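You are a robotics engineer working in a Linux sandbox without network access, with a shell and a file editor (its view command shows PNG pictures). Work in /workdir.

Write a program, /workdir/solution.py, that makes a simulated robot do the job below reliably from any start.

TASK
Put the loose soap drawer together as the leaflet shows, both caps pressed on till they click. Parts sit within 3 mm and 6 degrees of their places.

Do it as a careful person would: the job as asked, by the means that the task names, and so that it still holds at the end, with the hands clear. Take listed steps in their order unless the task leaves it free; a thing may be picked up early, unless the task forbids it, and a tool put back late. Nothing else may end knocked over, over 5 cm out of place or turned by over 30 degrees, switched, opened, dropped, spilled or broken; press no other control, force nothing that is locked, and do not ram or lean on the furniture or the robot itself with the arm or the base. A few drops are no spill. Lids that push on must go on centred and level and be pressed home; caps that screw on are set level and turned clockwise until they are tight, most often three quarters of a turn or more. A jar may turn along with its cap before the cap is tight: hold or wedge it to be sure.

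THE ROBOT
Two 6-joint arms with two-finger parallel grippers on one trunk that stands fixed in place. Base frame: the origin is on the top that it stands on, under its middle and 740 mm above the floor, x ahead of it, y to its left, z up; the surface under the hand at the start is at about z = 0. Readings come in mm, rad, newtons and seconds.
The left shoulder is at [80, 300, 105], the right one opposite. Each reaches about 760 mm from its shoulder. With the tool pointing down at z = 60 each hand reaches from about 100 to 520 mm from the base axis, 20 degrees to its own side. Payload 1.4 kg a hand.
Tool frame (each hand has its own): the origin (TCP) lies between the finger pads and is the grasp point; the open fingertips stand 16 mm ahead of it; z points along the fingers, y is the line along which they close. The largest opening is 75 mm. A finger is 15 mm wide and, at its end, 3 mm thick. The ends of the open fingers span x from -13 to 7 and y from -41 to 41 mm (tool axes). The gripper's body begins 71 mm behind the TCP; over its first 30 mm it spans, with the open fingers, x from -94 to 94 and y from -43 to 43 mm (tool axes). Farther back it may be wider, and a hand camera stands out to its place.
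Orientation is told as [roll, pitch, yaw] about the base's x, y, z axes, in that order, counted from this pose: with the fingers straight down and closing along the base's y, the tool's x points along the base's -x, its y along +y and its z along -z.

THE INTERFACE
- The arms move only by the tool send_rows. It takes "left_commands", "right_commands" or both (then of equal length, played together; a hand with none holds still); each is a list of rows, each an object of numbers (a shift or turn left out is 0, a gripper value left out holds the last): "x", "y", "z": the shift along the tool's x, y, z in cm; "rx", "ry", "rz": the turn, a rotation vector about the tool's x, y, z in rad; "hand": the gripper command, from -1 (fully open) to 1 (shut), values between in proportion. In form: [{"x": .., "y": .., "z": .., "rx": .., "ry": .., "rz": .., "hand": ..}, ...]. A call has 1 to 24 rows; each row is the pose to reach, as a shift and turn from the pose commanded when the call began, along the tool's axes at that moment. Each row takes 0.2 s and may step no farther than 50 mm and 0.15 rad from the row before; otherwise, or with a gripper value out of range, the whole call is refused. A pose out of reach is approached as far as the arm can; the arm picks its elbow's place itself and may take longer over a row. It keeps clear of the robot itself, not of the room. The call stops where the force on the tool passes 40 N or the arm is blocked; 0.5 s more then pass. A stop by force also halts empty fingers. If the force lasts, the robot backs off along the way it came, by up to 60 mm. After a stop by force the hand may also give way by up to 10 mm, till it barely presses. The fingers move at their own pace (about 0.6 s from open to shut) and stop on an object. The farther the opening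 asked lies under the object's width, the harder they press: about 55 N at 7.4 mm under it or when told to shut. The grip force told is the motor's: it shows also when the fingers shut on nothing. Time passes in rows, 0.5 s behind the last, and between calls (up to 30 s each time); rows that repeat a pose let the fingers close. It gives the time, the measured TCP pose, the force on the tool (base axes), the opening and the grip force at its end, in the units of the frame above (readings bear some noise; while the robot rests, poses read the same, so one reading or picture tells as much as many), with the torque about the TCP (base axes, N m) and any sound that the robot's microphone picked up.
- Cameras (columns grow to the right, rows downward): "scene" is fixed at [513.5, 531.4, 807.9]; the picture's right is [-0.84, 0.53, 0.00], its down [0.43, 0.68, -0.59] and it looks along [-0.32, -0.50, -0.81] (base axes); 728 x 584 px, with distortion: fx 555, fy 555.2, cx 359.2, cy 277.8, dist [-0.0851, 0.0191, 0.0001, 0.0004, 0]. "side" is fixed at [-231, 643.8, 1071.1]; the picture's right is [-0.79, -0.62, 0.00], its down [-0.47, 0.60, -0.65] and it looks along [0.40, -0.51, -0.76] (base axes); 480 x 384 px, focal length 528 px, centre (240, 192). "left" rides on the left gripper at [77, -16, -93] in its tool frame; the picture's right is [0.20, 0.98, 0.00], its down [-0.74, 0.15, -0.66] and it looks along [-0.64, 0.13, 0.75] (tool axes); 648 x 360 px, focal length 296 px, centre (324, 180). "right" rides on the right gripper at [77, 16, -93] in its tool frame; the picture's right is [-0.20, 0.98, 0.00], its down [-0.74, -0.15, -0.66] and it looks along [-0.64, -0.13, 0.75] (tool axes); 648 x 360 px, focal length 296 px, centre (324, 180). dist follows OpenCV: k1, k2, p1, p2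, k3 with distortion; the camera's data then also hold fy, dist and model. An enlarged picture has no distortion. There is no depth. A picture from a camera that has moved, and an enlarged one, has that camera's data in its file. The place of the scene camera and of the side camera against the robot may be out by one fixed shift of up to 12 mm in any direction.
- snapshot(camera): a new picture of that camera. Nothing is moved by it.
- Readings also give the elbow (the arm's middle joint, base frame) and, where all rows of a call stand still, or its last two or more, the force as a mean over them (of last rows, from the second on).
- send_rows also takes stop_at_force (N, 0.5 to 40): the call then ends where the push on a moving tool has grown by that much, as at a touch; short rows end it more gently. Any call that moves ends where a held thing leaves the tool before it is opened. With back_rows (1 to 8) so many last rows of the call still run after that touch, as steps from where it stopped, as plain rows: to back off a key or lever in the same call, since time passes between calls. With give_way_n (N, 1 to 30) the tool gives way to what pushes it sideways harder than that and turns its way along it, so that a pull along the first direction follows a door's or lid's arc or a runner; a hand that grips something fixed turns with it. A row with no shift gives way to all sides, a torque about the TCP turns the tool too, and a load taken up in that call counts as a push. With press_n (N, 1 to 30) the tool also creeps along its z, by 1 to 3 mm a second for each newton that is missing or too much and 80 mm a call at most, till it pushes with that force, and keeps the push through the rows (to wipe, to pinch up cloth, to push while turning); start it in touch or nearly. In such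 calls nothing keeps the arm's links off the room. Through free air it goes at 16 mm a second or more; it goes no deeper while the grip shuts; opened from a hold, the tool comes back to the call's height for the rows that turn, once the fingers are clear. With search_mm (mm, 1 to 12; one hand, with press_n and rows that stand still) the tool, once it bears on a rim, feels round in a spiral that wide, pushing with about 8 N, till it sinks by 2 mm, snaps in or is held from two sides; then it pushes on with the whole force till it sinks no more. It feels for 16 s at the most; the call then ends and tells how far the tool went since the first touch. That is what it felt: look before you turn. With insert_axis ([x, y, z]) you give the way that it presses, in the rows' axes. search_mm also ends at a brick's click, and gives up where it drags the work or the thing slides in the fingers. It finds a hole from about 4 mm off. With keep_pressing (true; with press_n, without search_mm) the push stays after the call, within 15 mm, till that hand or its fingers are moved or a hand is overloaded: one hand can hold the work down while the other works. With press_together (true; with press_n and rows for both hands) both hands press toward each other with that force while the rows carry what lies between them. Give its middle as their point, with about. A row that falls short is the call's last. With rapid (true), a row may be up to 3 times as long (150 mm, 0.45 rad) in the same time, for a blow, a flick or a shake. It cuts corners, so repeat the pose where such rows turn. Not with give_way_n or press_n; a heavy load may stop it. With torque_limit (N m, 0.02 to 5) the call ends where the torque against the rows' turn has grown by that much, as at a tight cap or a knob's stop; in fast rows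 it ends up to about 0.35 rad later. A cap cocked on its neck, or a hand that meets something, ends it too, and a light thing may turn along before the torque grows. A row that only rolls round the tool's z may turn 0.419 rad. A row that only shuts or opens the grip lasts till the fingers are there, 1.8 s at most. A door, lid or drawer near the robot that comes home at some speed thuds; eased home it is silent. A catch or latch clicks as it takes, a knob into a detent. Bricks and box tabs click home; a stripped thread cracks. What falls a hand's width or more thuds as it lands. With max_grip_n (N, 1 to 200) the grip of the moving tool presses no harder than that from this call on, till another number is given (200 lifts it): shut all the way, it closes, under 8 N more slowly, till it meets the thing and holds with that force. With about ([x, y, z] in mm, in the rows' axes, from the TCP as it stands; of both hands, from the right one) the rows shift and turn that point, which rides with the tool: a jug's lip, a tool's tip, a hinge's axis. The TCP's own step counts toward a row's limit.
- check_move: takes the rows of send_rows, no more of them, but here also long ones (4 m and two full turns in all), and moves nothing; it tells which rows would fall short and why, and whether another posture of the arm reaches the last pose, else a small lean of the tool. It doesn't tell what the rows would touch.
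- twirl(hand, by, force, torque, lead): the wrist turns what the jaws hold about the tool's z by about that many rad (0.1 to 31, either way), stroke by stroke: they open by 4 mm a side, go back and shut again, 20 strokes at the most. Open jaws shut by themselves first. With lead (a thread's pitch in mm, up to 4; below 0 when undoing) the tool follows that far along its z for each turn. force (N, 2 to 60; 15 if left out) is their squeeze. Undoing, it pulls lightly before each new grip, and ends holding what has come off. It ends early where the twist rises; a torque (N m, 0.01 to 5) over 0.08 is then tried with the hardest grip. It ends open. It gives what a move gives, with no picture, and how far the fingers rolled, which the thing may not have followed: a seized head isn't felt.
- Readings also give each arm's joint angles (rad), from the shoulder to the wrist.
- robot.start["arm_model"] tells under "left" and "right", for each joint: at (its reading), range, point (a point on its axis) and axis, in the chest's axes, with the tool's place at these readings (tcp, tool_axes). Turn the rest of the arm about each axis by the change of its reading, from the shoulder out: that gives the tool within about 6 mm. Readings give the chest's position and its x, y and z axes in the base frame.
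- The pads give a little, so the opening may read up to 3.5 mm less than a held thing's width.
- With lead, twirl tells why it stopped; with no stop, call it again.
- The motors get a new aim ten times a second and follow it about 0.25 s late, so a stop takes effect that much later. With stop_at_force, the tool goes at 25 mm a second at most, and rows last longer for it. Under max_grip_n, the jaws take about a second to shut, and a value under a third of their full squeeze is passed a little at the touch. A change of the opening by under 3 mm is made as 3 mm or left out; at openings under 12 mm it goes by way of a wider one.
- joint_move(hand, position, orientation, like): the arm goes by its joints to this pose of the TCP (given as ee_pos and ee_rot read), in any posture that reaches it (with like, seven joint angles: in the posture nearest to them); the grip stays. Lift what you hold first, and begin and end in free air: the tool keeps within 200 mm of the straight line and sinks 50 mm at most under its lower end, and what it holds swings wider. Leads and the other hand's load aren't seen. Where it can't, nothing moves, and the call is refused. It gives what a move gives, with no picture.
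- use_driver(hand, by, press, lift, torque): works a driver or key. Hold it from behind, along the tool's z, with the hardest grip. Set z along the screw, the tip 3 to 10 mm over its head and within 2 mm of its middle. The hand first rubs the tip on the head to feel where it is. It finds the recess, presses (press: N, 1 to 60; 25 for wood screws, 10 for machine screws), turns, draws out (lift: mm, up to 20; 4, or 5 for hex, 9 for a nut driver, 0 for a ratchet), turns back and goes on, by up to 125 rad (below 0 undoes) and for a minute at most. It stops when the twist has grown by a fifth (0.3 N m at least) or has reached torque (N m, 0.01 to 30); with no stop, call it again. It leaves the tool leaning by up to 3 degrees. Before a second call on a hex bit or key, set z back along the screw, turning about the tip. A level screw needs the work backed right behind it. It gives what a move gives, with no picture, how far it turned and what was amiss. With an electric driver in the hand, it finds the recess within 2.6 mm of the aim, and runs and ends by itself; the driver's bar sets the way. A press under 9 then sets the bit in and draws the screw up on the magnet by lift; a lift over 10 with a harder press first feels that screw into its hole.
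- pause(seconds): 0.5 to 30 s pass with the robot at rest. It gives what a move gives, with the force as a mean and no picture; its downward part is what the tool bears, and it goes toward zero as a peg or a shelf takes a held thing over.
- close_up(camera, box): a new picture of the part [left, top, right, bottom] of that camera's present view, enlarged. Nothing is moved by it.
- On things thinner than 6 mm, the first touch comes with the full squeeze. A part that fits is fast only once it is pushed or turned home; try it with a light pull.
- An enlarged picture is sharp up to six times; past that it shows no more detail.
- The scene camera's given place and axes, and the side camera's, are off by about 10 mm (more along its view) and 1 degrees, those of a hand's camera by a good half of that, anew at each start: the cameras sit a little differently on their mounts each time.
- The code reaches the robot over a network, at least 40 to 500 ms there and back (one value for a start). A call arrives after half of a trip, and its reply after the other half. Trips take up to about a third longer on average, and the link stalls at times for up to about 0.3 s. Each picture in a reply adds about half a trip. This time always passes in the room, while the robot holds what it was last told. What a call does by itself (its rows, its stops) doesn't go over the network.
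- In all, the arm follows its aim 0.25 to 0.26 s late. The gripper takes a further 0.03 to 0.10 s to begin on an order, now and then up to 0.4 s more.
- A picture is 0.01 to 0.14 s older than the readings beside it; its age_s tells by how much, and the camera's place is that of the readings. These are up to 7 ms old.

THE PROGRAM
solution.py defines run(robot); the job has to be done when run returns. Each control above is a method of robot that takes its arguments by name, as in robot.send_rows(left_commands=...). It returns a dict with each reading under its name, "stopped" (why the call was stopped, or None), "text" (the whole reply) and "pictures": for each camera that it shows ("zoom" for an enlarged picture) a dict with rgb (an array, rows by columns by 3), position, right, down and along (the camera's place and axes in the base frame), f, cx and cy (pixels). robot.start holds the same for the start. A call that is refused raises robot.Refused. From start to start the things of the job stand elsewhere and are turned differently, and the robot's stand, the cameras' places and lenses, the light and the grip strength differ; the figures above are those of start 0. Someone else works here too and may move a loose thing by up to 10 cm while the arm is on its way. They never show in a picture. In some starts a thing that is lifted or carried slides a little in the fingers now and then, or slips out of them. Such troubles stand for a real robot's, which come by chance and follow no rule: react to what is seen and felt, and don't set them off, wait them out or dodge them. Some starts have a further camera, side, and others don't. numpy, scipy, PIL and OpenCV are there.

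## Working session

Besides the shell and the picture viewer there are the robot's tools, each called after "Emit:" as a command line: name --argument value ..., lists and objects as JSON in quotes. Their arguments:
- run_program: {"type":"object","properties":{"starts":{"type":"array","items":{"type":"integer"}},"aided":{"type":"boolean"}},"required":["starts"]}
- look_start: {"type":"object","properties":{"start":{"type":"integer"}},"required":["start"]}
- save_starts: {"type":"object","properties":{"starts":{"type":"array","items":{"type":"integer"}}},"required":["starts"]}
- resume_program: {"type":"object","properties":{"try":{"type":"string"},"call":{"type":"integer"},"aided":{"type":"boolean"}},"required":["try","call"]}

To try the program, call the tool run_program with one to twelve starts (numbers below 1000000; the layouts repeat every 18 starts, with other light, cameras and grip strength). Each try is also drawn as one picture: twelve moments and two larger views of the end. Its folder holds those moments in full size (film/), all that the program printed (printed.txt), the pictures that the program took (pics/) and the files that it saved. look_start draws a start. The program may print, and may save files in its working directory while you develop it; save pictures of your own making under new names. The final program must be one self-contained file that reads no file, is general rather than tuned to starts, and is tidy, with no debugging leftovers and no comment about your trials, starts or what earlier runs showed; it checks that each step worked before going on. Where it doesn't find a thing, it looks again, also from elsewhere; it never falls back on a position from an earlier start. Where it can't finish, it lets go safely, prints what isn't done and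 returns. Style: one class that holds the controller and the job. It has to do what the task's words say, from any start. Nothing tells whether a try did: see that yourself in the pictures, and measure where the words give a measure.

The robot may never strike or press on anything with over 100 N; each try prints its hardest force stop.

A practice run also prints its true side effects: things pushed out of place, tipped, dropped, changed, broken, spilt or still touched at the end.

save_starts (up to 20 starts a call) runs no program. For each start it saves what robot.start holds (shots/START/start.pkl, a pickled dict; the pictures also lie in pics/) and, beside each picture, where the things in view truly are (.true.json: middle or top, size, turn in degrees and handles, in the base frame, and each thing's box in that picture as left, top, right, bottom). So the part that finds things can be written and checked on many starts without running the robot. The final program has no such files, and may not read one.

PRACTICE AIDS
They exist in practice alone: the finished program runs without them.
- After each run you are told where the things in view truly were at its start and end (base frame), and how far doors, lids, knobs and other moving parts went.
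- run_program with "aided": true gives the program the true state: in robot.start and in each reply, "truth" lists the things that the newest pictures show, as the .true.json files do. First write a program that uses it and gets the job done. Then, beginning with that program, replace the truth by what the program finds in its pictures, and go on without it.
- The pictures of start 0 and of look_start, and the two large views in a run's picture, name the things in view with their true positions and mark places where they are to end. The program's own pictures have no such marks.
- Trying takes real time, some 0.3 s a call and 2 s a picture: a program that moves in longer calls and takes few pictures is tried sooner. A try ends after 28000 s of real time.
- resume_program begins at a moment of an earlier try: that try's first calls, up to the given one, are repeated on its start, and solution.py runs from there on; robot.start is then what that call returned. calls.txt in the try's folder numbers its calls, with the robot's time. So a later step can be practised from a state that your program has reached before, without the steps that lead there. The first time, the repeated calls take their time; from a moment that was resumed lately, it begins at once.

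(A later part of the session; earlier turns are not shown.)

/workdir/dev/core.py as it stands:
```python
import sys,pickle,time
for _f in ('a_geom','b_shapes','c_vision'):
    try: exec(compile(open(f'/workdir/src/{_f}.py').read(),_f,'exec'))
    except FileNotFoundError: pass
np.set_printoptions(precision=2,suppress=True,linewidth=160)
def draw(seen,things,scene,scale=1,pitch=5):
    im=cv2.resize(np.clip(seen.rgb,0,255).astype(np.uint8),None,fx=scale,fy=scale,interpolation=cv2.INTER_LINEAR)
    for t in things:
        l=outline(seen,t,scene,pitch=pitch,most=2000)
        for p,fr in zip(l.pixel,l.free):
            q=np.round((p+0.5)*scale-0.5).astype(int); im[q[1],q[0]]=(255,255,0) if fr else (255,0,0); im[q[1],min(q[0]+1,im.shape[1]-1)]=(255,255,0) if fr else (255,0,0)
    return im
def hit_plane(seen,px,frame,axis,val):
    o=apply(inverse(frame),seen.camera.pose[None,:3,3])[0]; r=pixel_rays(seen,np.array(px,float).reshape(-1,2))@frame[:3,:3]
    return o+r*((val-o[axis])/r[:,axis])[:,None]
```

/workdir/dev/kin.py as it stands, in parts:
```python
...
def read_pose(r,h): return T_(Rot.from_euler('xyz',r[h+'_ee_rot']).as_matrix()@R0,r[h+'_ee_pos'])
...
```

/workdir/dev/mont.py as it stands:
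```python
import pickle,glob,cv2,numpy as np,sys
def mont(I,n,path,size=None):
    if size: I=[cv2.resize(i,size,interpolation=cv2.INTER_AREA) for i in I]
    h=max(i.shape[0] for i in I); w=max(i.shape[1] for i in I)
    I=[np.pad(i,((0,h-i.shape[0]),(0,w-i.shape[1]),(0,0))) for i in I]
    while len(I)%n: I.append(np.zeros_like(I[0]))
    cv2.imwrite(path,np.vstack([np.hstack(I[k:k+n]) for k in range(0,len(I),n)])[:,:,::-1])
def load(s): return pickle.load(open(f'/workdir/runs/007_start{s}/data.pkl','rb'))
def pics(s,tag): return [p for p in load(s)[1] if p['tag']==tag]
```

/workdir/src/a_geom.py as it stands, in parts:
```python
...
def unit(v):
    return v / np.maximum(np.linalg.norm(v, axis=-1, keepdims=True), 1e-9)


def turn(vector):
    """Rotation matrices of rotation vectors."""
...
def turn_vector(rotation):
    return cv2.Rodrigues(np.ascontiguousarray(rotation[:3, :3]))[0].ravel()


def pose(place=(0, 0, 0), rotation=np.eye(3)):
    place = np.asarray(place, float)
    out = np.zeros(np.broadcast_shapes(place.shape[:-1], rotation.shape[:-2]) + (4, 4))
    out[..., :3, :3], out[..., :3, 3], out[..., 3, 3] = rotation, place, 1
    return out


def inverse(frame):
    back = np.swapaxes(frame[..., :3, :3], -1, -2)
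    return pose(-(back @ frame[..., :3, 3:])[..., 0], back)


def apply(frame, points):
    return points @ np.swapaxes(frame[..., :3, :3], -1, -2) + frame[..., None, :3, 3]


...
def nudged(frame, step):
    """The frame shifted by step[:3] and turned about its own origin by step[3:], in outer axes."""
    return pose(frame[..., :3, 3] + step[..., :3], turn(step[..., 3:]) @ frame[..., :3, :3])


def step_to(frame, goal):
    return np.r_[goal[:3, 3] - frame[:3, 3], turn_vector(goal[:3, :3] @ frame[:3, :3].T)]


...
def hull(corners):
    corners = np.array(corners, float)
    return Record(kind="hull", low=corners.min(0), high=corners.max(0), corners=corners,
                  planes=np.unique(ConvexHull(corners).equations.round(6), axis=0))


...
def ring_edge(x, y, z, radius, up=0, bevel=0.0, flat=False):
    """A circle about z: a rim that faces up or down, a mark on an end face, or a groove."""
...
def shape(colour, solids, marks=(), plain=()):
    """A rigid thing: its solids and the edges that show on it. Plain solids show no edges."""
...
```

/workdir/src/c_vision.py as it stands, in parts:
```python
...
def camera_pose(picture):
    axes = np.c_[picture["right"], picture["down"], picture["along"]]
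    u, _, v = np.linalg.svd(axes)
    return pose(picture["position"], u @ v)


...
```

View /workdir/start0/pics/000_scene.png

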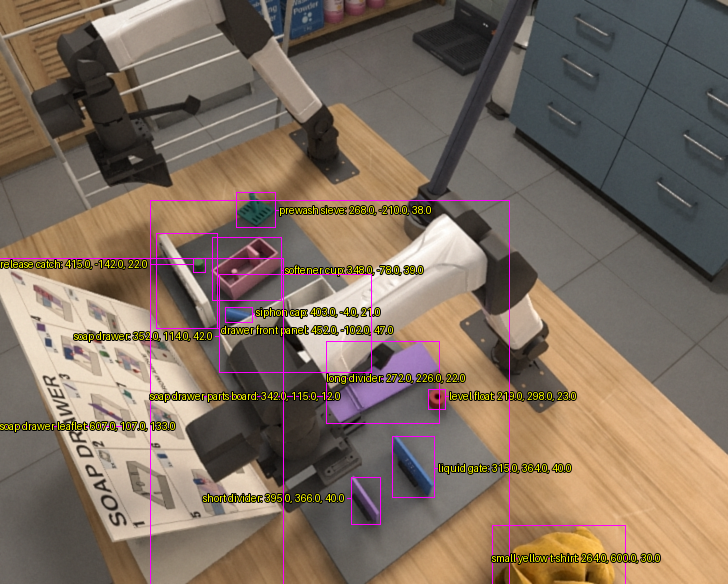

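View /workdir/start0/pics/000_right.png

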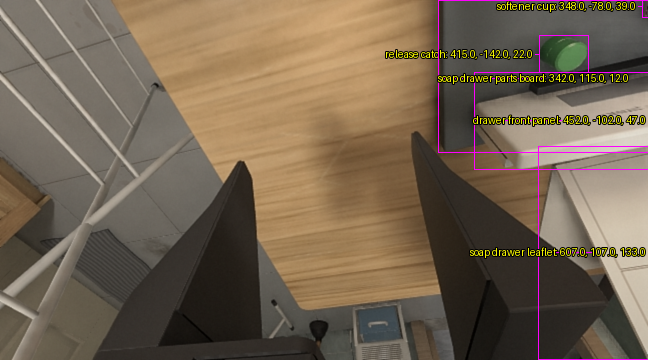

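View /workdir/runs/003_start13/pics/004_zoom.png

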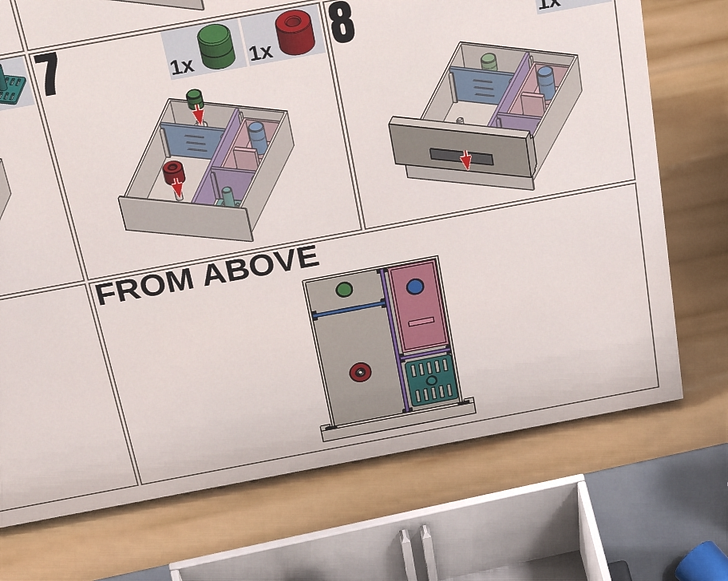

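```bash
cd /workdir; cat dev/par.py; cat dev/m1.py | head -80; ls v | head -50; cat shots/0/pics/000_scene.true.json | head -c 2500
```

```text
from core import *
from mont import *
P0=dict(L=95,W=75,t=2.5,H=60,fl=2.5,F=82,ft=2.5,fH=60,fch=3,fci=1.2,fco=0.3, sy=-12,slot=2.3,rt=3,rd=4.8,rH=48,sx=-22,gx=50,
 px=-30,py=32,pr=4,pH=44,cx=76,cy=32,cr=8,cH=40,kr=4,kH=50,
 bx0=-145,bx1=125,by=330,cl0=75.6,cl1=87.5,clh=10,clx0=-60,clx1=-38,clx2=59,clx3=81,cb0=95.6,cb1=107,cby=30,
 rlx=-10,rly=145,rll=20,rlg=2.6,rlw=8.6,rlh=12,rsx=50,rsy=250,rgx=-30,rgy=250,rpx=100,rpy=-220,rpl=50,rpg=6.6,rpw=12.6,
 lL=91.5,lt=2,lH=55,lrd=7,lrH=48,lgx=50,lsx=-22,lslot=2.3,lrt=3,sW=28.5,gW=40.5,st=2,sH=55,gH=55,gt=2,
 uL=53,uW=26.5,ut=3,uH=40,uf=3,ux=-22,utt=3,utw=16,utH=54,upx=28,upr=5,upH=36,ucr=8,ucH=12,
 vL=28.5,vW=26,vt=4,vr=6,vH=52,
 fr=12,fh=22,fi=5.5,ar=9.5,ah=42,ai=5.5,ag=26,er=9,eh=20,ei=4.5,eg=12,
 nW=88,nt=12,nH=70,nb=2.5,nc=3.6,nd=8,ni=83,no=88,nl=77,nh=56,nrz=60,nrh=3,nrd=3,nrw=70)
def build(p):
    g=Record(**p); S={}
    def ribs(axis,at,a,b,H,slot=g.slot,rt=g.rt,z0=g.fl):
        return [box(a,b,at+s*slot,at+s*(slot+rt),z0,H,.1) if axis=='x' else box(at+s*slot,at+s*(slot+rt),a,b,z0,H,.1) for s in (1,-1)]
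    i,w=g.L-g.t,g.W-g.t; f=-g.L+g.ft
    front=hull([(x,y,z) for y in (-g.F,g.F) for x,z in ((-g.L,0),(f,0),(f,g.fH-g.fch),(f-g.fci,g.fH),(-g.L+g.fco,g.fH),(-g.L,g.fH-g.fch))])
    S['drawer']=shape('white',[front,box(i,g.L,-g.W,g.W,0,g.H),box(f,i,w,g.W,0,g.H),box(f,i,-g.W,-w,0,g.H),box(f,i,-w,w,0,g.fl),
        *ribs('x',g.sy,f,f+g.rd,g.rH),*ribs('x',g.sy,i-g.rd,i,g.rH),*ribs('y',g.sx,-w,-w+g.rd,g.rH),*ribs('y',g.gx,w-g.rd,w,g.rH),
        rod(g.px,g.py,g.pr,g.fl,g.pH,1.5),rod(g.cx,g.cy,g.cr,g.fl,g.cH,.6),rod(g.cx,g.cy,g.kr,g.cH,g.kH,1.5)])
    S['board']=shape('grey',[box(g.bx0,g.bx1,-g.by,g.by,-12,0,1.5)])
    def rack(x,y,axis,l,a,b): return [box(x-l,x+l,y+s*a,y+s*b,0,g.rlh,1) if axis=='x' else box(x+s*a,x+s*b,y-l,y+l,0,g.rlh,1) for s in (1,-1)]
    S['clips']=shape('black',[box(a,b,s*g.cl0,s*g.cl1,0,g.clh,2) for s in (1,-1) for a,b in ((g.clx0,g.clx1),(g.clx2,g.clx3))]+[box(g.cb0,g.cb1,-g.cby,g.cby,0,g.clh,2)]
        +rack(g.rlx,g.rly,'x',g.rll,g.rlg,g.rlw)+rack(g.rsx,g.rsy,'y',g.rll,g.rlg,g.rlw)+rack(g.rgx,g.rgy,'y',g.rll,g.rlg,g.rlw)+rack(g.rpx,g.rpy,'y',g.rpl,g.rpg,g.rpw))
    S['long divider']=shape('purple',[box(-g.lL,g.lL,-g.lt,g.lt,g.lz,g.lH),*ribs('y',g.lgx,g.lt,g.lrd,g.lrH,g.lslot,g.lrt,g.lrz),*ribs('y',g.lsx,-g.lrd,-g.lt,g.lrH,g.lslot,g.lrt,g.lrz)])
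    S['short divider']=shape('purple',[box(-g.st,g.st,-g.sW,g.sW,g.lz,g.sH)])
    S['liquid gate']=shape('blue',[box(-g.gt,g.gt,-g.gW,g.gW,g.lz,g.gH)])
    a,b=g.uL-g.ut,g.uW-g.ut
    S['softener cup']=shape('pink',[box(-g.uL,g.uL,b,g.uW,g.uz,g.uH),box(-g.uL,g.uL,-g.uW,-b,g.uz,g.uH),box(a,g.uL,-b,b,g.uz,g.uH),box(-g.uL,-a,-b,b,g.uz,g.uH),box(-a,a,-b,b,g.uz,g.uf),
        box(g.ux-g.utt,g.ux+g.utt,-g.utw,g.utw,g.uf,g.utH,1),rod(g.upx,0,g.ucr,g.uf,g.ucH,.6),rod(g.upx,0,g.upr,g.ucH,g.upH,1.5)])
    S['prewash sieve']=shape('teal',[box(-g.vL,g.vL,-g.vW,g.vW,g.vz,g.vt,.5),rod(0,0,g.vr,g.vt,g.vH)])
    S['level float']=shape('red',[rod(0,0,g.fr,0,g.fh)],[ring_edge(0,0,z,g.fi,u,flat=True) for z,u in((0,-1),(g.fh,1))])
    S['siphon cap']=shape('blue',[rod(0,0,g.ar,0,g.ah)],[ring_edge(0,0,0,g.ai,-1,flat=True),ring_edge(0,0,g.ag,g.ar)])
    S['release catch']=shape('green',[rod(0,0,g.er,0,g.eh)],[ring_edge(0,0,0,g.ei,-1,flat=True),ring_edge(0,0,g.eg,g.er)])
    S['drawer front panel']=shape('white',[box(-g.nt,0,-g.nW,g.nW,0,g.nH,g.nb),box(0,g.nrd,-g.nrw,g.nrw,g.nrz,g.nrz+g.nrh)]+[b for s in (1,-1) for b in (box(0,g.nc,s*g.ni,s*g.no,g.nz,g.nh),box(g.nc,g.nd,s*g.nl,s*g.no,g.nz,g.nh))])
    return S
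from par import *
import os
P=pickle.load(open('P.pkl','rb')) if os.path.exists('P.pkl') else dict(P0)
for a in sys.argv[2:]:
    k,v=a.split('='); P[k]=float(v)
S=build(P)
def setup(s):
    T,ps=load(s); ps=[p for p in ps if p['cam']=='scene' and p['tag'] not in('all','hand','finger')]
    t=T['soap drawer']; D=pose([*t['centre'][:2],12],turn(EZ*np.radians(t['yaw']+90)))
    cam=body('c',None,camera_pose(ps[0]),spread(10,1)); V=[view(p,cam) for p in ps]
    for v,p in zip(V,ps): v.tag=p['tag']
    B={n:body(n,S[n],D) for n in ('drawer','board','clips')}
    for n,t in T.items():
        if n in S and t['tilt']==0:
            R=turn(EZ*np.radians(t['yaw']+90)); B[n]=body(n,S[n],pose(np.array(t['centre'])-R@(S[n].middle*[1,1,0]+[0,0,t['size'][2]/2]),R)); B[n].pose[2,3]=B[n].z0=t['foot_top_z'][0]
    sc=list(B.values())
    fit([v for v in V if v.tag=='soap drawer'][:1],[B['drawer'],B['board']],sc,4); cam.doubt=spread(3,.15)
    fit(V,[B['drawer'],B['board']],sc,3); cam.doubt=None
    for n,b in B.items():
        if n in T:
            b.doubt=spread([1.5,1.5,.01],[.01,.01,1]); fit([v for v in V if v.tag==n],[b],sc,3); b.doubt=None
    return cam,V,B
if __name__=='__main__':
    data={s:setup(s) for s in (1,4,7,9,10,12,13,14,17)}
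    for it in range(int(sys.argv[1])):
        S=build(P); keys=list(P); dE={}
        for k in keys:
            for e in (1e-4,-1e-4):
                S2=build({**P,k:P[k]+e})
                if all(S2[n].edges.shape==S[n].edges.shape for n in S): break
            dE[k]={n:(S2[n].edges-S[n].edges)/e for n in S if S2[n].edges.shape==S[n].edges.shape and np.abs(S2[n].edges-S[n].edges).max()>1e-6}
        mov=[];L=[]
        for s,(cam,V,B) in data.items():
            cam.doubt=spread(10,1); mov.append(cam)
            for n,b in B.items():
                b.form=S[n]
                if n not in('drawer','board','clips'): b.doubt=spread(3,2); mov.append(b)
            for v in V:
                for b in B.values():
                    l=outline(v,b,list(B.values()))
                    if len(l.index)>2: L.append(l)
        mm=[2,1.2,.7,.4,.2,.1,.1,.1][it] if int(sys.argv[1])>4 else [.5,.2,.1,.1][it]
        for l in L:
            l.floor=noise(l); l.blur=mm*l.seen.f/l.depth; find_peaks(l,int(2.2*l.blur.mean()+4))
            E=l.thing.form.edges[l.index]; w=np.where(np.abs(E[:,12:])>0,(l.point-E[:,:3])/np.where(E[:,12:]==0,1,E[:,12:]),0)
            l.ks=[i for i,k in enumerate(keys) if l.thing.name in dE[k]]
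            l.dP=np.stack([dE[keys[i]][l.thing.name][l.index,:3]+w*dE[keys[i]][l.thing.name][l.index,12:] for i in l.ks],2)
        K=len(keys); sl={id(m):np.arange(K+6*i,K+6*i+6) for i,m in enumerate(mov)}; N=K+6*len(mov); tot=np.zeros(K)
        for sw in range(5):
            A=np.eye(N)*.01; g=np.zeros(N); A[range(K),range(K)]=2/mm**2*.1
            for k in ('L','by','nW','nb','nH','H','fH','bx0','bx1','lH','sH','gH','utH','vH','er','nrz','nrh'): A[keys.index(k),keys.index(k)]=1e8
            for m in mov:
                if m.form is not None:
                    A[sl[id(m)][3:5],sl[id(m)][3:5]]+=1e7; g[sl[id(m)][3:5]]+=1e7*np.cross(m.pose[:3,2],EZ)[:2]
                    A[sl[id(m)][2],sl[id(m)][2]]+=1e4; g[sl[id(m)][2]]+=1e4*(m.z0-m.pose[2,3])
            for l in L:
                off,rates=sensitivity(l); blur=np.hypot(1.5*l.floor,l.blur*.7**sw); miss,sure=match(l,off,blur); wt=.25*sure/(l.floor**2+.1*blur**2)
                rt=-rates[-1][1][:,:3]@l.thing.pose[:3,:3]
                J=np.hstack([np.einsum('ni,nik->nk',rt,l.dP)]+[r for m,r in rates]); ix=np.concatenate([l.ks]+[sl[id(m)] for m,r in rates])
                A[np.ix_(ix,ix)]+=J.T@(wt[:,None]*J); g[ix]+=J.T@(wt*miss)
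            C=np.linalg.inv(A); d=C@g; tot+=d[:K]
            for m in mov: m.pose=nudged(m.pose,d[sl[id(m)]])
            for l in L: l.point=l.point+l.dP@d[l.ks]
        for k,d in zip(keys,tot): P[k]+=d
        print(it,np.mean(np.concatenate([agreement(l) for l in L])))
    print(' '.join(f'{k}={v:.2f}' for k,v in P.items()))
    print({n:round(float(np.mean(np.concatenate([agreement(l) for l in L if l.thing.name==n]))),2) for n in S})
    pickle.dump(P,open('P.pkl','wb')); S=build(P)
    for s,(cam,V,B) in data.items():
        for n,b in B.items(): b.form=S[n]
        print(s,{n[:5]:apply(inverse(B['drawer'].pose),b.pose[None,:3,3])[0].round(1).tolist() for n,b in B.items() if n in('long divider','short divider','liquid gate','drawer front panel')})
        for v in V: v.rgb=v.rgb.astype(np.uint8)
    pickle.dump(data,open('fitted.pkl','wb'))
a.png
all0.png
all1.png
all2.png
b.png
c.png
{"time_s": 0.0, "things": [{"name": "long divider", "centre": [272.0, 226.0, 22.0], "size": [14.0, 183.0, 55.0], "yaw": -88.0, "tilt": 85, "foot_top_z": [11.0, 32.0], "box": [326, 341, 439, 423]}, {"name": "short divider", "centre": [395.0, 366.0, 40.0], "size": [57.0, 4.0, 55.0], "yaw": -88.0, "tilt": 0, "foot_top_z": [12.0, 67.0], "box": [351, 477, 380, 524]}, {"name": "liquid gate", "centre": [315.0, 364.0, 40.0], "size": [81.0, 4.0, 55.0], "yaw": -88.0, "tilt": 0, "foot_top_z": [12.0, 67.0], "box": [392, 436, 434, 497]}, {"name": "softener cup", "centre": [348.0, -78.0, 39.0], "size": [53.0, 106.0, 54.0], "yaw": -78.0, "tilt": 0, "foot_top_z": [12.0, 66.0], "box": [212, 237, 281, 300]}, {"name": "prewash sieve", "centre": [268.0, -210.0, 38.0], "size": [52.0, 57.0, 52.0], "yaw": 18.0, "tilt": 0, "foot_top_z": [12.0, 64.0], "box": [236, 192, 275, 227]}, {"name": "level float", "centre":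 [219.0, 298.0, 23.0], "size": [24.0, 24.0, 22.0], "yaw": 19.0, "tilt": 0, "foot_top_z": [12.0, 34.0], "box": [428, 389, 445, 409]}, {"name": "drawer front panel", "centre": [452.0, -102.0, 47.0], "size": [176.0, 21.0, 70.0], "yaw": -88.0, "tilt": 0, "foot_top_z": [12.0, 82.0], "box": [156, 233, 217, 328]}, {"name": "siphon cap", "centre": [403.0, -4.0, 21.0], "size": [19.0, 19.0, 42.0], "yaw": -140.0, "tilt": 90, "foot_top_z": [8.0, 35.0], "box": [225, 307, 252, 322]}, {"name": "release catch", "centre": [415.0, -142.0, 22.0], "size": [18.0, 18.0, 20.0], "yaw": 147.0, "tilt": 0, "foot_top_z": [12.0, 32.0], "box": [193, 258, 205, 272]}, {"name": "soap drawer", "centre": [352.0, 114.0, 42.0], "size": [164.0, 190.0, 60.0], "yaw": -88.0, "tilt": 0, "foot_top_z": [12.0, 72.0], "box": [219, 274, 371, 372]}, {"name": "soap drawer parts board", "centre": [342.0, 115.0, 12.0], "size": [660.0, 270.0, 24.0], "yaw": -88.0, "tilt": 0, "foot_top_z": [0.0, 24.0], "box": [150, 200, 509, 591]}, {"name": "soap drawer leaflet", "centre": [607.0, 107.0, 133.0], "size": [420.0, 193.0, 265.0], "yaw": -85.0, "tilt": 0, "foot_top_z": [0.0, 265.0], "box": [-17, 258, 283, 596]}, {"name": "small yellow t-shirt", "centre": [264.0, 600.0, 30.0], "corners": [[358.0, 604.0, 26.0], [219.0, 694.0, 5.0], [159.0, 564.0, 5.0], [279.0, 524.0, 63.0]], "top_z": 100.0, "own_corners": [[210.0, 582.0, 1.0], [221.0, 645.0, 1.0], [243.0, 694.0, 1.0], [309.0, 583.0, 1.0]], "lies_open": 0.21, "neck": [250.0, 650.0, 33.0], "box": [492, 525, 625, 596]}]}
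```

```bash
cd /workdir/dev; python -c "
from mont import *
I=[pics(s,'hand')[0]['rgb'] for s in (1,4,7,9,10,12)]
I=[(255*(i/255.)**0.6).astype(np.uint8) for i in I]
mont(I,3,'../v/a.png',(560,450))
import pickle
st=pickle.load(open('../shots/0/start.pkl','rb'))
for k,v in st['arm_model']['right'].items(): print(k,np.round(v,4).tolist())
for k,v in st['arm_model']['left'].items(): print(k,np.round(v,4).tolist())
print(st['text'])
"
```

```text
at [0.0045, 0.4337, 0.0, 1.2713, 1.4292, 1.5608, 0.0129]
range [[-2.5831, 3.0194], [-1.5359, 2.0595], [0.0, 0.0], [0.0349, 3.0543], [-1.5359, 1.5359], [0.0349, 3.1067], [-2.0595, 2.0595]]
point [[60.0, -300.0, -40.9], [80.0, -299.9, 0.0], [80.0, -299.9, 0.0], [190.9, -299.4, 239.6], [441.8, -298.3, 266.3], [481.8, -298.1, 192.6], [442.6, -297.9, 157.0]]
axis [[0.0, 0.0, 1.0], [-0.0045, 1.0, 0.0], [0.0, 0.0, 0.0], [-0.0045, 1.0, 0.0], [-0.0045, 1.0, 0.0], [-1.0, -0.0045, -0.0073], [0.0073, 0.0099, -0.9999]]Traceback (most recent call last):
  File "<string>", line 8, in <module>
    for k,v in st['arm_model']['right'].items(): print(k,np.round(v,4).tolist())
                                                         ~~~~~~~~^^^^^
    return _wrapfunc(a, 'round', decimals=decimals, out=out)
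    return _wrapit(obj, method, *args, **kwds)
    result = getattr(arr, method)(*args, **kwds)
numpy._core._exceptions._UFuncOutputCastingError: Cannot cast ufunc 'multiply' output from dtype('float64') to dtype('bool') with casting rule 'same_kind'
```

View /workdir/v/a.png

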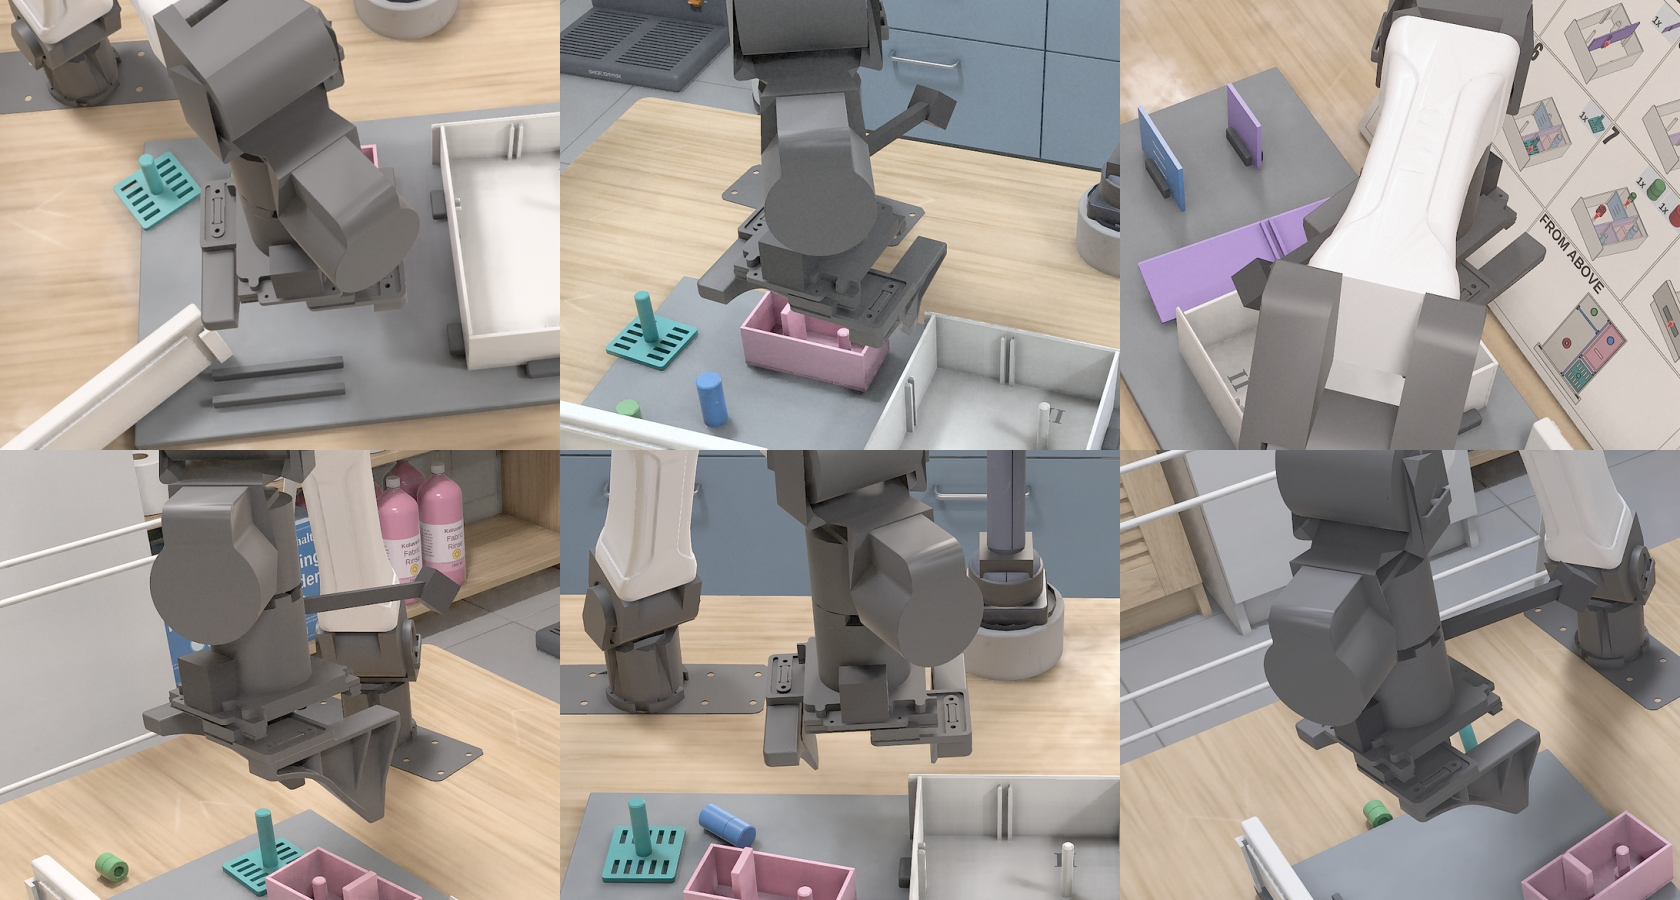

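```bash
cd /workdir; cat > src/b_shapes.py <<'EOF'
# ---------------------------------------------------------------- the kit
# Millimetres. The drawer's frame has its origin under the drawer's middle, x toward its back and z up.
# Each part's frame has its origin at its foot and lies parallel to the drawer's when the part is seated.

def pair(x0, x1, y0, y1, z0, z1, bevel=0.3, x=None, y=None):
    """Two boxes, mirrored about the given x or y and counted from there."""
    if x is not None:
        return [box(x + side * x0, x + side * x1, y0, y1, z0, z1, bevel) for side in (1, -1)]
    return [box(x0, x1, y + side * y0, y + side * y1, z0, z1, bevel) for side in (1, -1)]


def tray(length, width, wall, foot, floor, top):
    return [*pair(-length, length, width - wall, width, foot, top, y=0),
            *pair(length - wall, length, wall - width, width - wall, foot, top, x=0),
            box(wall - length, length - wall, wall - width, width - wall, foot, floor)]


def plate(length, width):
    """A divider's wall with the lead-in at its foot."""
    lead = [(x * (length - cut), y * (width - cut), z)
            for x in (1, -1) for y in (1, -1) for z, cut in ((0, 1.4), (1.5, 0))]
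    return [box(-length, length, -width, width, 1.5, 55)], [hull(lead)]


def bored(radius, height, bore, ends, groove=None):
    marks = [ring_edge(0, 0, height * (up > 0), bore, up, flat=True) for up in ends]
    return [rod(0, 0, radius, 0, height)], marks + ([ring_edge(0, 0, groove, radius)] if groove else [])


def kit_shapes():
    flange = hull([(x, y, z) for y in (-82, 82) for x, z in
                   ((-95, 0), (-92, 0), (-92, 57.8), (-93.5, 60), (-94.5, 60), (-95, 57.8))])
    drawer = [flange, box(92, 95, -75, 75, 0, 60), *pair(-92, 92, 72, 75, 0, 60, y=0), box(-92, 92, -72, 72, 0, 4),
              *pair(-92, -87, 2.25, 5.35, 4, 52.3, 0.1, y=-12), *pair(87, 92, 2.25, 5.35, 4, 52.3, 0.1, y=-12),
              *pair(2.25, 5.35, -72, -67, 4, 52.3, 0.1, x=-22), *pair(2.25, 5.35, 67, 72, 4, 52.3, 0.1, x=50),
              rod(-30, 32, 4, 4, 50, 1.5), rod(75, 32, 8, 4, 38, 0.6), rod(75, 32, 4, 38, 47, 1.5)]
    clips = [*pair(-62, -38, 75.3, 87.7, 0, 10, 2, y=0), *pair(58, 82, 75.3, 87.7, 0, 10, 2, y=0),
             box(95.5, 107.7, -30, 30, 0, 10, 2), *pair(-26, 14, 2.3, 8.6, 0, 12, 1, y=145),
             *pair(2.3, 8.6, 230, 270, 0, 12, 1, x=50), *pair(2.3, 8.6, 230, 270, 0, 12, 1, x=-30),
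             *pair(7.5, 13.6, -270, -170, 0, 12, 1, x=90)]
    long, short, gate = plate(91.6, 2), plate(2, 28.6), plate(2, 40.5)
    ribs = pair(2.2, 5.4, 2, 7, 2.7, 48, 0.1, x=50) + pair(2.2, 5.4, -7, -2, 2.7, 48, 0.1, x=-22)
    cup = tray(53.2, 26.2, 3, 1.4, 4.3, 40) + [box(-22, -16, -14, 14, 4.3, 54, 1), rod(25, 0, 8, 4.3, 12, 0.6),
                                               rod(25, 0, 5, 12, 36, 1.5)]
    panel = [box(-14, 0, -88, 88, 0, 70, 2.5), box(0, 2.8, -70, 70, 60, 63),
             *pair(0, 3.8, 82.6, 88, 5.5, 56.3, y=0), *pair(3.8, 7, 77, 88, 5.5, 56.3, y=0)]
    return {"drawer": shape("white", drawer),
            "board": shape("grey", [box(-145, 125, -330, 330, -12, 0, 1.5)]),
            "clips": shape("black", clips),
            "long divider": shape("purple", long[0] + ribs, plain=long[1]),
            "liquid gate": shape("blue", gate[0], plain=gate[1]),
            "short divider": shape("purple", short[0], plain=short[1]),
            "softener cup": shape("pink", cup, plain=[box(-52, 52, -25, 25, 0, 1.4)]),
            "siphon cap": shape("blue", *bored(9.5, 42, 5.5, [-1], 26)),
            "prewash sieve": shape("teal", [box(-28.7, 28.7, -26.3, 26.3, 1, 5.2, 0.5), rod(0, 0, 6, 5.2, 52)],
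                                   plain=[box(-27.7, 27.7, -25.3, 25.3, 0, 1)]),
            "release catch": shape("green", *bored(9, 20, 4.5, [-1], 11)),
            "level float": shape("red", *bored(12, 22.2, 5.4, [-1, 1])),
            "front panel": shape("white", panel)}


SHAPES = kit_shapes()
EOF
cat > src/d_arm.py <<'EOF'
# ---------------------------------------------------------------- the arm
# Joints are counted alike on both arms: swivel, shoulder, elbow, wrist pitch, wrist yaw, roll.

OUTSET, UPPER_ARM, FOREARM, KINK, DROP = 20.0, 264.0, 252.2, 0.2401, 74.0
WRIST = np.array([-44.0, 0.0, -166.3])
LIMITS = np.array([[-2.4, -1.536, 0.035, -1.536, -1.536, -2.059], [2.4, 2.059, 3.054, 1.536, 1.536, 2.059]])
JOINT_AXES = np.array([EZ, EY, EY, EY, EX, EZ])
JOINT_STEPS = np.array([0 * EZ, OUTSET * EX, UPPER_ARM * EZ, FOREARM * (turn(-KINK * EY) @ EZ), DROP * EZ, 0 * EZ])


def joints_for(root, tool):
    """Joint angles for tool poses; not numbers where the arm is too short."""
    x, y, z = np.moveaxis(tool[..., :3, :3] @ WRIST + tool[..., :3, 3] - root, -1, 0)
    swivel = np.arctan2(y, x)
    m = turn(-swivel[..., None] * EZ) @ tool[..., :3, :3] @ DOWN
    pitch = np.arctan2(m[..., 0, 2], m[..., 2, 2])
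    out, up = np.hypot(x, y) - OUTSET + DROP * np.sin(pitch), z + DROP * np.cos(pitch)
    cosine = (out ** 2 + up ** 2 - UPPER_ARM ** 2 - FOREARM ** 2) / (2 * UPPER_ARM * FOREARM)
    bend = np.arccos(np.where(np.abs(cosine) < 0.985, cosine, np.nan))
    shoulder = np.arctan2(out, up) - np.arctan2(FOREARM * np.sin(bend), UPPER_ARM + FOREARM * np.cos(bend))
    return np.stack([swivel, shoulder, bend + KINK, pitch + np.pi - shoulder - bend - KINK,
                     np.arcsin(np.clip(-m[..., 1, 2], -1, 1)), np.arctan2(m[..., 1, 0], m[..., 1, 1])], -1)


def leeway(joints):
    """Angle to the nearest joint limit; below zero where a pose is out of reach."""
    return np.nan_to_num(np.minimum(joints - LIMITS[0], LIMITS[1] - joints).min(-1), nan=-1.0)


def links(root, joints):
    """Frames of the six links and, last, of the tool."""
    frame, frames = pose(root), []
    for index, (axis, step) in enumerate(zip(JOINT_AXES, JOINT_STEPS)):
        frame = frame @ pose(step, turn((joints[..., index, None] - np.pi * (index == 3)) * axis)) if index != 4 \
            else frame @ pose(-step, turn(joints[..., index, None] * axis))
        frames.append(frame)
    return np.stack(frames + [frame @ pose(-DOWN @ WRIST, DOWN)], -3)
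EOF
python - <<'EOF'
import re
s=open('/workdir/src/d_arm.py').read()
s=s.replace("DROP * EZ, 0 * EZ])","-DROP * EZ, 0 * EZ])")
s=s.replace("""        frame = frame @ pose(step, turn((joints[..., index, None] - np.pi * (index == 3)) * axis)) if index != 4 \\
            else frame @ pose(-step, turn(joints[..., index, None] * axis))
""","""        frame = frame @ pose(step, turn((joints[..., index, None] - np.pi * (index == 3)) * axis))
""")
open('/workdir/src/d_arm.py','w').write(s)
s=open('/workdir/dev/core.py').read().replace("('a_geom','b_shapes','c_vision')","('a_geom','b_shapes','c_vision','d_arm','e_search','f_plan')")
open('/workdir/dev/core.py','w').write(s)
EOF
cd dev; cat > t.py <<'EOF'
from core import *
from kin import read_pose
for s in (0,5,13,1003):
    st=pickle.load(open(f'../shots/{s}/start.pkl','rb'))
    for h in ('left','right'):
        m=st['arm_model'][h]; root=np.array([*m['point'][0][:2],m['point'][1][2]])+st['chest position']
        T=read_pose(st,h); u=joints_for(root,T); F=links(root,u)
        print(s,h,root,u.round(3).tolist(),st[h+'_joint angles'],np.abs(F[-1]-T).max().round(5),F[2,:3,3]-st[h+'_elbow'])
        c=inverse(T)@camera_pose(st['pictures'][h]); print('   ',c[:3,3],c[:3,:3].round(3).tolist(),st['pictures'][h]['f'],st['pictures'][h]['cx'],st['pictures'][h]['cy'])
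print(st['arm_model'][h].keys(),st.keys())
EOF
python t.py
```

```text
0 left [ 60. 300. 105.] [-0.005, 0.429, 1.331, 1.374, -0.007, 0.012] [0.005, 0.428, 0.0, 1.332, 1.374, 1.564, 0.012] 0.0 [-0.27  0.34  0.17]
    [ 77.15 -15.82 -94.13] [[0.205, -0.737, -0.644], [0.979, 0.155, 0.134], [0.001, -0.658, 0.753]] 296.2 324.0 180.0
0 right [  60. -300.  105.] [0.004, 0.434, 1.271, 1.43, 0.011, -0.012] [0.005, 0.435, 0.0, 1.271, 1.429, 1.56, 0.012] 0.0 [ 0.02 -0.58 -0.48]
    [ 76.16  15.62 -93.87] [[-0.202, -0.738, -0.644], [0.979, -0.152, -0.133], [0.0, -0.658, 0.753]] 296.2 324.0 180.0
5 left [ 60.1 299.9 104.9] [-0.004, 0.428, 1.317, 1.389, -0.009, 0.011] [0.003, 0.428, 0.0, 1.318, 1.388, 1.562, 0.012] 0.0 [-0.06  0.52  0.05]
    [ 77.25 -15.7  -94.01] [[0.202, -0.74, -0.642], [0.979, 0.152, 0.133], [-0.001, -0.656, 0.755]] 296.2 324.0 180.0
5 right [  60.1 -300.1  104.9] [0.005, 0.433, 1.272, 1.43, 0.007, -0.015] [0.003, 0.433, 0.0, 1.272, 1.429, 1.564, 0.014] 0.0 [-0.28 -0.38 -0.54]
    [ 76.1   15.39 -93.83] [[-0.204, -0.739, -0.642], [0.979, -0.154, -0.134], [-0.0, -0.655, 0.755]] 296.2 324.0 180.0
13 left [ 60.  299.9 105. ] [-0.005, 0.429, 1.316, 1.387, -0.011, 0.013] [0.005, 0.429, 0.0, 1.316, 1.388, 1.56, 0.014] 0.0 [-0.15  0.21  0.06]
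    [ 77.37 -15.61 -94.13] [[0.205, -0.738, -0.642], [0.979, 0.154, 0.135], [-0.001, -0.656, 0.754]] 296.2 324.0 180.0
13 right [  60.  -300.1  105. ] [0.004, 0.434, 1.27, 1.43, 0.007, -0.013] [0.003, 0.435, 0.0, 1.271, 1.429, 1.566, 0.014] 0.0 [ 0.12 -0.43 -0.53]
    [ 76.08  15.57 -94.13] [[-0.201, -0.738, -0.644], [0.98, -0.152, -0.132], [0.0, -0.657, 0.754]] 296.2 324.0 180.0
1003 left [ 60.1 299.9 105. ] [-0.004, 0.429, 1.317, 1.387, -0.012, 0.013] [0.003, 0.429, 0.0, 1.316, 1.388, 1.56, 0.014] 0.0 [-0.16  0.28 -0.09]
    [ 77.09 -15.63 -94.22] [[0.202, -0.739, -0.643], [0.979, 0.152, 0.132], [0.0, -0.657, 0.754]] 296.2 324.0 180.0
1003 right [  60.1 -300.1  105. ] [0.004, 0.433, 1.272, 1.429, 0.007, -0.013] [0.003, 0.433, 0.0, 1.274, 1.428, 1.564, 0.014] 0.0 [-0.1  -0.8  -0.18]
    [ 76.38  15.87 -94.03] [[-0.205, -0.738, -0.643], [0.979, -0.153, -0.135], [0.001, -0.657, 0.754]] 296.2 324.0 180.0
dict_keys(['at', 'range', 'point', 'axis', 'slides', 'tcp', 'tool_axes']) dict_keys(['stopped', 'text', 'clock', 'left_ee_pos', 'left_ee_rot', 'left_contact_force', 'left_ft_torque', 'left_width', 'left_grip_force', 'left_joint angles', 'left_elbow', 'right_ee_pos', 'right_ee_rot', 'right_contact_force', 'right_ft_torque', 'right_width', 'right_grip_force', 'right_joint angles', 'right_elbow', 'chest position', 'chest axes', 'pictures', 'arm_model'])
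```

```bash
cd /workdir; cat > dev/mini.py <<'EOF'
from core import *
def read_pose(r,h):
    a,b,c=r[h+'_ee_rot']; return pose(r[h+'_ee_pos'],turn(c*EZ)@turn(b*EY)@turn(a*EX)@DOWN)
ROOT={'left':np.array([60,300,105.]),'right':np.array([60,-300,105.])}
class Mini:
    def __init__(s,robot): s.robot=robot; s.r=robot.start
    def T(s,h): return read_pose(s.r,h)
    def rows(s,h,poses,hand=None,**kw):
        base=s.T(h)
        for i in range(0,len(poses),24):
            rows=[]
            for P in poses[i:i+24]:
                d=inverse(base)@P; row=dict(zip(('x','y','z','rx','ry','rz'),np.r_[d[:3,3]/10,turn_vector(d)].tolist()))
                if hand is not None: row['hand']=hand
                rows.append(row)
            base=P; s.r=s.robot.send_rows(**{h+'_commands':rows},**kw)
            if s.r['stopped']: print('stopped',s.r['stopped']); break
        return s.r
    def jmove(s,h,u,hand=None):
        u0=joints_for(ROOT[h],s.T(h))
        for n in range(2,100):
            P=links(ROOT[h],u0+np.linspace(0,1,n+1)[:,None]*(u-u0))[:,-1]
            d=np.array([step_to(a,b) for a,b in zip(P,P[1:])])
            if np.linalg.norm(d[:,:3],axis=1).max()<40 and np.linalg.norm(d[:,3:],axis=1).max()<.14: break
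        return s.rows(h,list(P[1:])+[P[-1]],hand)
    def line(s,h,G,mm=20,hand=None,**kw):
        A=s.T(h); d=step_to(A,G); n=int(max(np.linalg.norm(d[:3])/mm,np.linalg.norm(d[3:])/.12))+1
        return s.rows(h,[nudged(A,d*(i+1)/n) for i in range(n)],hand,**kw)
    def plain(s): return {k:v for k,v in s.r.items() if k not in('pictures','text')}
    def zoom(s,cam,P,half):
        c=s.robot.start['pictures'][cam]; d=np.array(P)-c['position']; z=d@c['along']; u=np.array([d@c['right'],d@c['down']])/z*c['f']+[c['cx'],c['cy']]
        H,W=c['rgb'].shape[:2]; h=max(half*c['f']/z,H/12); w=h*W/H
        b=[int(max(u[0]-w,0)),int(max(u[1]-h,0)),int(min(u[0]+w,W)),int(min(u[1]+h,H))]
        p=s.robot.close_up(camera=cam,box=b)['pictures']['zoom']; p['r']=s.plain(); return p
    def snap(s,cam):
        p=s.robot.snapshot(camera=cam)['pictures'][cam]; p['r']=s.plain(); return p
EOF
cat > solution.py <<'EOF'
import sys; sys.path.insert(0,'/workdir/dev')
from mini import *
def run(robot):
    m=Mini(robot); st=robot.start; rng=np.random.default_rng(1); out=[]
    D=np.array([t for t in st['truth'] if t['name']=='soap drawer'][0]['centre'])
    park=np.array([0,-0.3,0.9,1.2,0,0.])
    def ok_path(h,u):
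        u0=joints_for(ROOT[h],m.T(h)); F=links(ROOT[h],u0+np.linspace(0,1,20)[:,None]*(u-u0))
        pts=apply(F[:,-1],np.array([[0,40,16],[0,-40,16],[-95,60,-60],[-95,-60,-60],[95,0,-90.]]))
        return pts[3:,:,2].min()>125 and (pts[...,0]<D[0]+130+0.3*pts[...,2]).all() and (np.abs(pts[...,1])<430).all()
    for h in ('left','right'): m.jmove(h,park)
    for h in ('right','left'):
        mount=inverse(read_pose(st,h))@camera_pose(st['pictures'][h]); sg=1 if h=='left' else -1
        for k in range(26):
            U=rng.uniform([-1.3,-.5,.1,-1.5,-.9,-2],[1.3,1.4,2.6,1.5,.9,2],(40000,6)); T=links(ROOT[h],U)[:,-1]; C=T@mount
            loc=apply(inverse(C),D[None])[:,0]; px=loc[:,:2]/loc[:,2:]*296
            good=(loc[:,2]>170)&(loc[:,2]<340)&(np.abs(px[:,0])<130)&(px[:,1]>-110)&(px[:,1]<-20)&(T[:,2,3]>130)&(T[:,2,2]<-.5)&(T[:,1,3]*sg>-120)
            for u in U[good]:
                if ok_path(h,u): break
            else: continue
            m.jmove(h,u,hand=[-1,-1,0,-.5,.5,1][k%6]); p=m.snap(h); p['tag']=h; out.append(p)
        m.jmove(h,park,hand=-1)
    h='right'; eye=np.array(st['pictures']['scene']['position'])
    for name,ax in (('y',EY),('x',EX),('z',EZ)):
        U=rng.uniform([-.2,-1,.1,-1.5,-1.5,-2],[1.3,1.2,2.6,1.5,1.5,2],(60000,6)); T=links(ROOT[h],U)[:,-1]
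        c=(unit(eye-T[:,:3,3])*(T[:,:3,:3]@ax)).sum(1); c=np.abs(c) if name!='z' else c
        good=(T[:,2,3]>150)&(T[:,2,3]<420)&(np.abs(T[:,1,3]+70)<130)&(np.abs(T[:,0,3]-300)<110)
        for i in np.argsort(-c*good)[:50]:
            a=T[i,:3,:3]@ax; b=unit(eye-T[i,:3,3]); a*=np.sign(a@b); G=pose(T[i,:3,3],turn(unit(np.cross(a,b))*np.arccos(a@b))@T[i,:3,:3]); u=joints_for(ROOT[h],G)
            if leeway(u)>.03 and ok_path(h,u): break
        else: continue
        for hand in (-1,1):
            m.jmove(h,u,hand=hand); m.r=robot.pause(seconds=.5)
            for cen,half in (([-30,0,-30],60),([-20,0,-100],150)):
                p=m.zoom('scene',apply(G,np.array([cen]))[0],half); p['tag']=name; out.append(p)
    pickle.dump((st['truth'],out),open('data.pkl','wb'))
EOF
```

```text
(no output)
```

Emit:
run_program --starts '[4,9,10]' --aided true

```text
start 4: the program ran to its end; ended at 225 s after 137 calls; force stops 0; side effects: none; picture: runs/008_start4/film.png
truly, at the start (base frame, mm): long divider middle [295.0, 140.0, 40.0], turned -83.0 degrees; short divider middle [341.0, 252.0, 40.0], turned -83.0 degrees; liquid gate middle [261.0, 242.0, 40.0], turned -83.0 degrees; softener cup middle [268.0, -182.0, 39.0], turned 6.0 degrees; prewash sieve middle [309.0, -318.0, 38.0], turned 1.0 degrees; level float middle [116.0, 173.0, 11.0], turned 62.0 degrees; drawer front panel middle [445.0, -208.0, 47.0], turned -83.0 degrees; siphon cap middle [362.0, -219.0, 33.0], turned -83.0 degrees; release catch middle [395.0, -274.0, 22.0], turned 53.0 degrees; small yellow t-shirt middle [186.0, 471.0, 30.0], its own corners (two of the hem, then the upper outer ends) [[135.0, 448.0, 1.0], [139.0, 512.0, 1.0], [156.0, 563.0, 1.0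], [233.0, 459.0, 1.0]], the middle of its top edge [168.0, 520.0, 33.0], 21% lying open; soap drawer middle [324.0, -2.0, 42.0], turned -83.0 degrees; soap drawer parts board middle [314.0, -3.0, 12.0], turned -83.0 degrees; soap drawer leaflet middle [585.0, -21.0, 133.0], turned -84.0 degrees
truly, at the end (base frame, mm): long divider middle [295.0, 140.0, 40.0], turned -83.0 degrees; short divider middle [341.0, 252.0, 40.0], turned -83.0 degrees; liquid gate middle [261.0, 242.0, 40.0], turned -83.0 degrees; softener cup middle [268.0, -182.0, 39.0], turned 6.0 degrees; prewash sieve middle [309.0, -318.0, 38.0], turned 1.0 degrees; level float middle [116.0, 173.0, 11.0], turned 62.0 degrees; drawer front panel middle [445.0, -208.0, 47.0], turned -83.0 degrees; siphon cap middle [362.0, -219.0, 33.0], turned -83.0 degrees; release catch middle [395.0, -274.0, 22.0], turned 53.0 degrees; soap drawer middle [324.0, -2.0, 42.0], turned -83.0 degrees; soap drawer parts board middle [314.0, -3.0, 12.0], turned -83.0 degrees; soap drawer leaflet middle [585.0, -21.0, 133.0], turned -84.0 degrees

start 9: the program ran to its end; ended at 239 s after 135 calls; force stops 0; side effects: none; picture: runs/008_start9/film.png
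truly, at the start (base frame, mm): long divider middle [423.0, 192.0, 40.0], turned -101.0 degrees; short divider middle [502.0, 284.0, 40.0], turned -101.0 degrees; liquid gate middle [423.0, 299.0, 40.0], turned -101.0 degrees; softener cup middle [313.0, -104.0, 39.0], turned 177.0 degrees; prewash sieve middle [286.0, -209.0, 38.0], turned -101.0 degrees; level float middle [309.0, 398.0, 11.0], turned -103.0 degrees; drawer front panel middle [457.0, -186.0, 47.0], turned -101.0 degrees; siphon cap middle [386.0, -92.0, 22.0], turned -34.0 degrees; release catch middle [353.0, -319.0, 9.0], turned -5.0 degrees; small yellow t-shirt middle [423.0, 540.0, 30.0], its own corners (two of the hem, then the upper outer ends) [[367.0, 534.0, 1.0], [391.0, 593.0, 1.0], [423.0, 637.0, 1.0], [464.0, 514.0, 1.0]], the middle of its top edge [421.0, 592.0, 33.0], 21% lying open; soap drawer middle [406.0, 48.0, 42.0], turned -101.0 degrees; soap drawer parts board middle [396.0, 49.0, 12.0], turned -101.0 degrees; soap drawer leaflet middle [654.0, 6.0, 133.0], turned -100.0 degrees
truly, at the end (base frame, mm): long divider middle [423.0, 192.0, 40.0], turned -101.0 degrees; short divider middle [502.0, 284.0, 40.0], turned -101.0 degrees; liquid gate middle [423.0, 299.0, 40.0], turned -101.0 degrees; softener cup middle [313.0, -104.0, 39.0], turned 177.0 degrees; prewash sieve middle [286.0, -209.0, 38.0], turned -101.0 degrees; level float middle [309.0, 398.0, 11.0], turned -103.0 degrees; drawer front panel middle [457.0, -186.0, 47.0], turned -101.0 degrees; siphon cap middle [386.0, -92.0, 22.0], turned -34.0 degrees; release catch middle [353.0, -319.0, 9.0], turned -5.0 degrees; soap drawer middle [406.0, 48.0, 42.0], turned -101.0 degrees

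start 10: the program ran to its end; ended at 230 s after 137 calls; force stops 0; side effects: none; picture: runs/008_start10/film.png
truly, at the start (base frame, mm): long divider middle [352.0, 152.0, 40.0], turned -91.0 degrees; short divider middle [413.0, 256.0, 40.0], turned -91.0 degrees; liquid gate middle [333.0, 257.0, 40.0], turned -91.0 degrees; softener cup middle [354.0, -166.0, 39.0], turned -14.0 degrees; prewash sieve middle [285.0, -267.0, 38.0], turned -91.0 degrees; level float middle [201.0, 294.0, 11.0], turned 120.0 degrees; drawer front panel middle [449.0, -215.0, 47.0], turned -91.0 degrees; siphon cap middle [262.0, -208.0, 22.0], turned -20.0 degrees; release catch middle [499.0, -275.0, 9.0], turned 91.0 degrees; small yellow t-shirt middle [293.0, 495.0, 30.0], its own corners (two of the hem, then the upper outer ends) [[238.0, 479.0, 1.0], [252.0, 542.0, 1.0], [276.0, 591.0, 1.0], [337.0, 476.0, 1.0]], the middle of its top edge [282.0, 546.0, 33.0], 21% lying open; soap drawer middle [359.0, 7.0, 42.0], turned -91.0 degrees; soap drawer parts board middle [349.0, 7.0, 12.0], turned -91.0 degrees; soap drawer leaflet middle [622.0, -8.0, 133.0], turned -90.0 degrees; shower head body middle [573.0, 288.0, -169.0], turned -91.0 degrees; shower head parts board middle [579.0, 288.0, -198.0], turned -91.0 degrees; spray plate middle [621.0, 132.0, -194.0], turned -91.0 degrees
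truly, at the end (base frame, mm): long divider middle [352.0, 152.0, 40.0], turned -91.0 degrees; short divider middle [413.0, 256.0, 40.0], turned -91.0 degrees; liquid gate middle [333.0, 257.0, 40.0], turned -91.0 degrees; softener cup middle [354.0, -166.0, 39.0], turned -14.0 degrees; prewash sieve middle [285.0, -267.0, 38.0], turned -91.0 degrees; level float middle [201.0, 294.0, 11.0], turned 120.0 degrees; drawer front panel middle [449.0, -215.0, 47.0], turned -91.0 degrees; siphon cap middle [262.0, -208.0, 22.0], turned -20.0 degrees; release catch middle [499.0, -275.0, 9.0], turned 91.0 degrees; soap drawer middle [359.0, 7.0, 42.0], turned -91.0 degrees; soap drawer parts board middle [349.0, 7.0, 12.0], turned -91.0 degrees; soap drawer leaflet middle [622.0, -8.0, 133.0], turned -90.0 degrees
```

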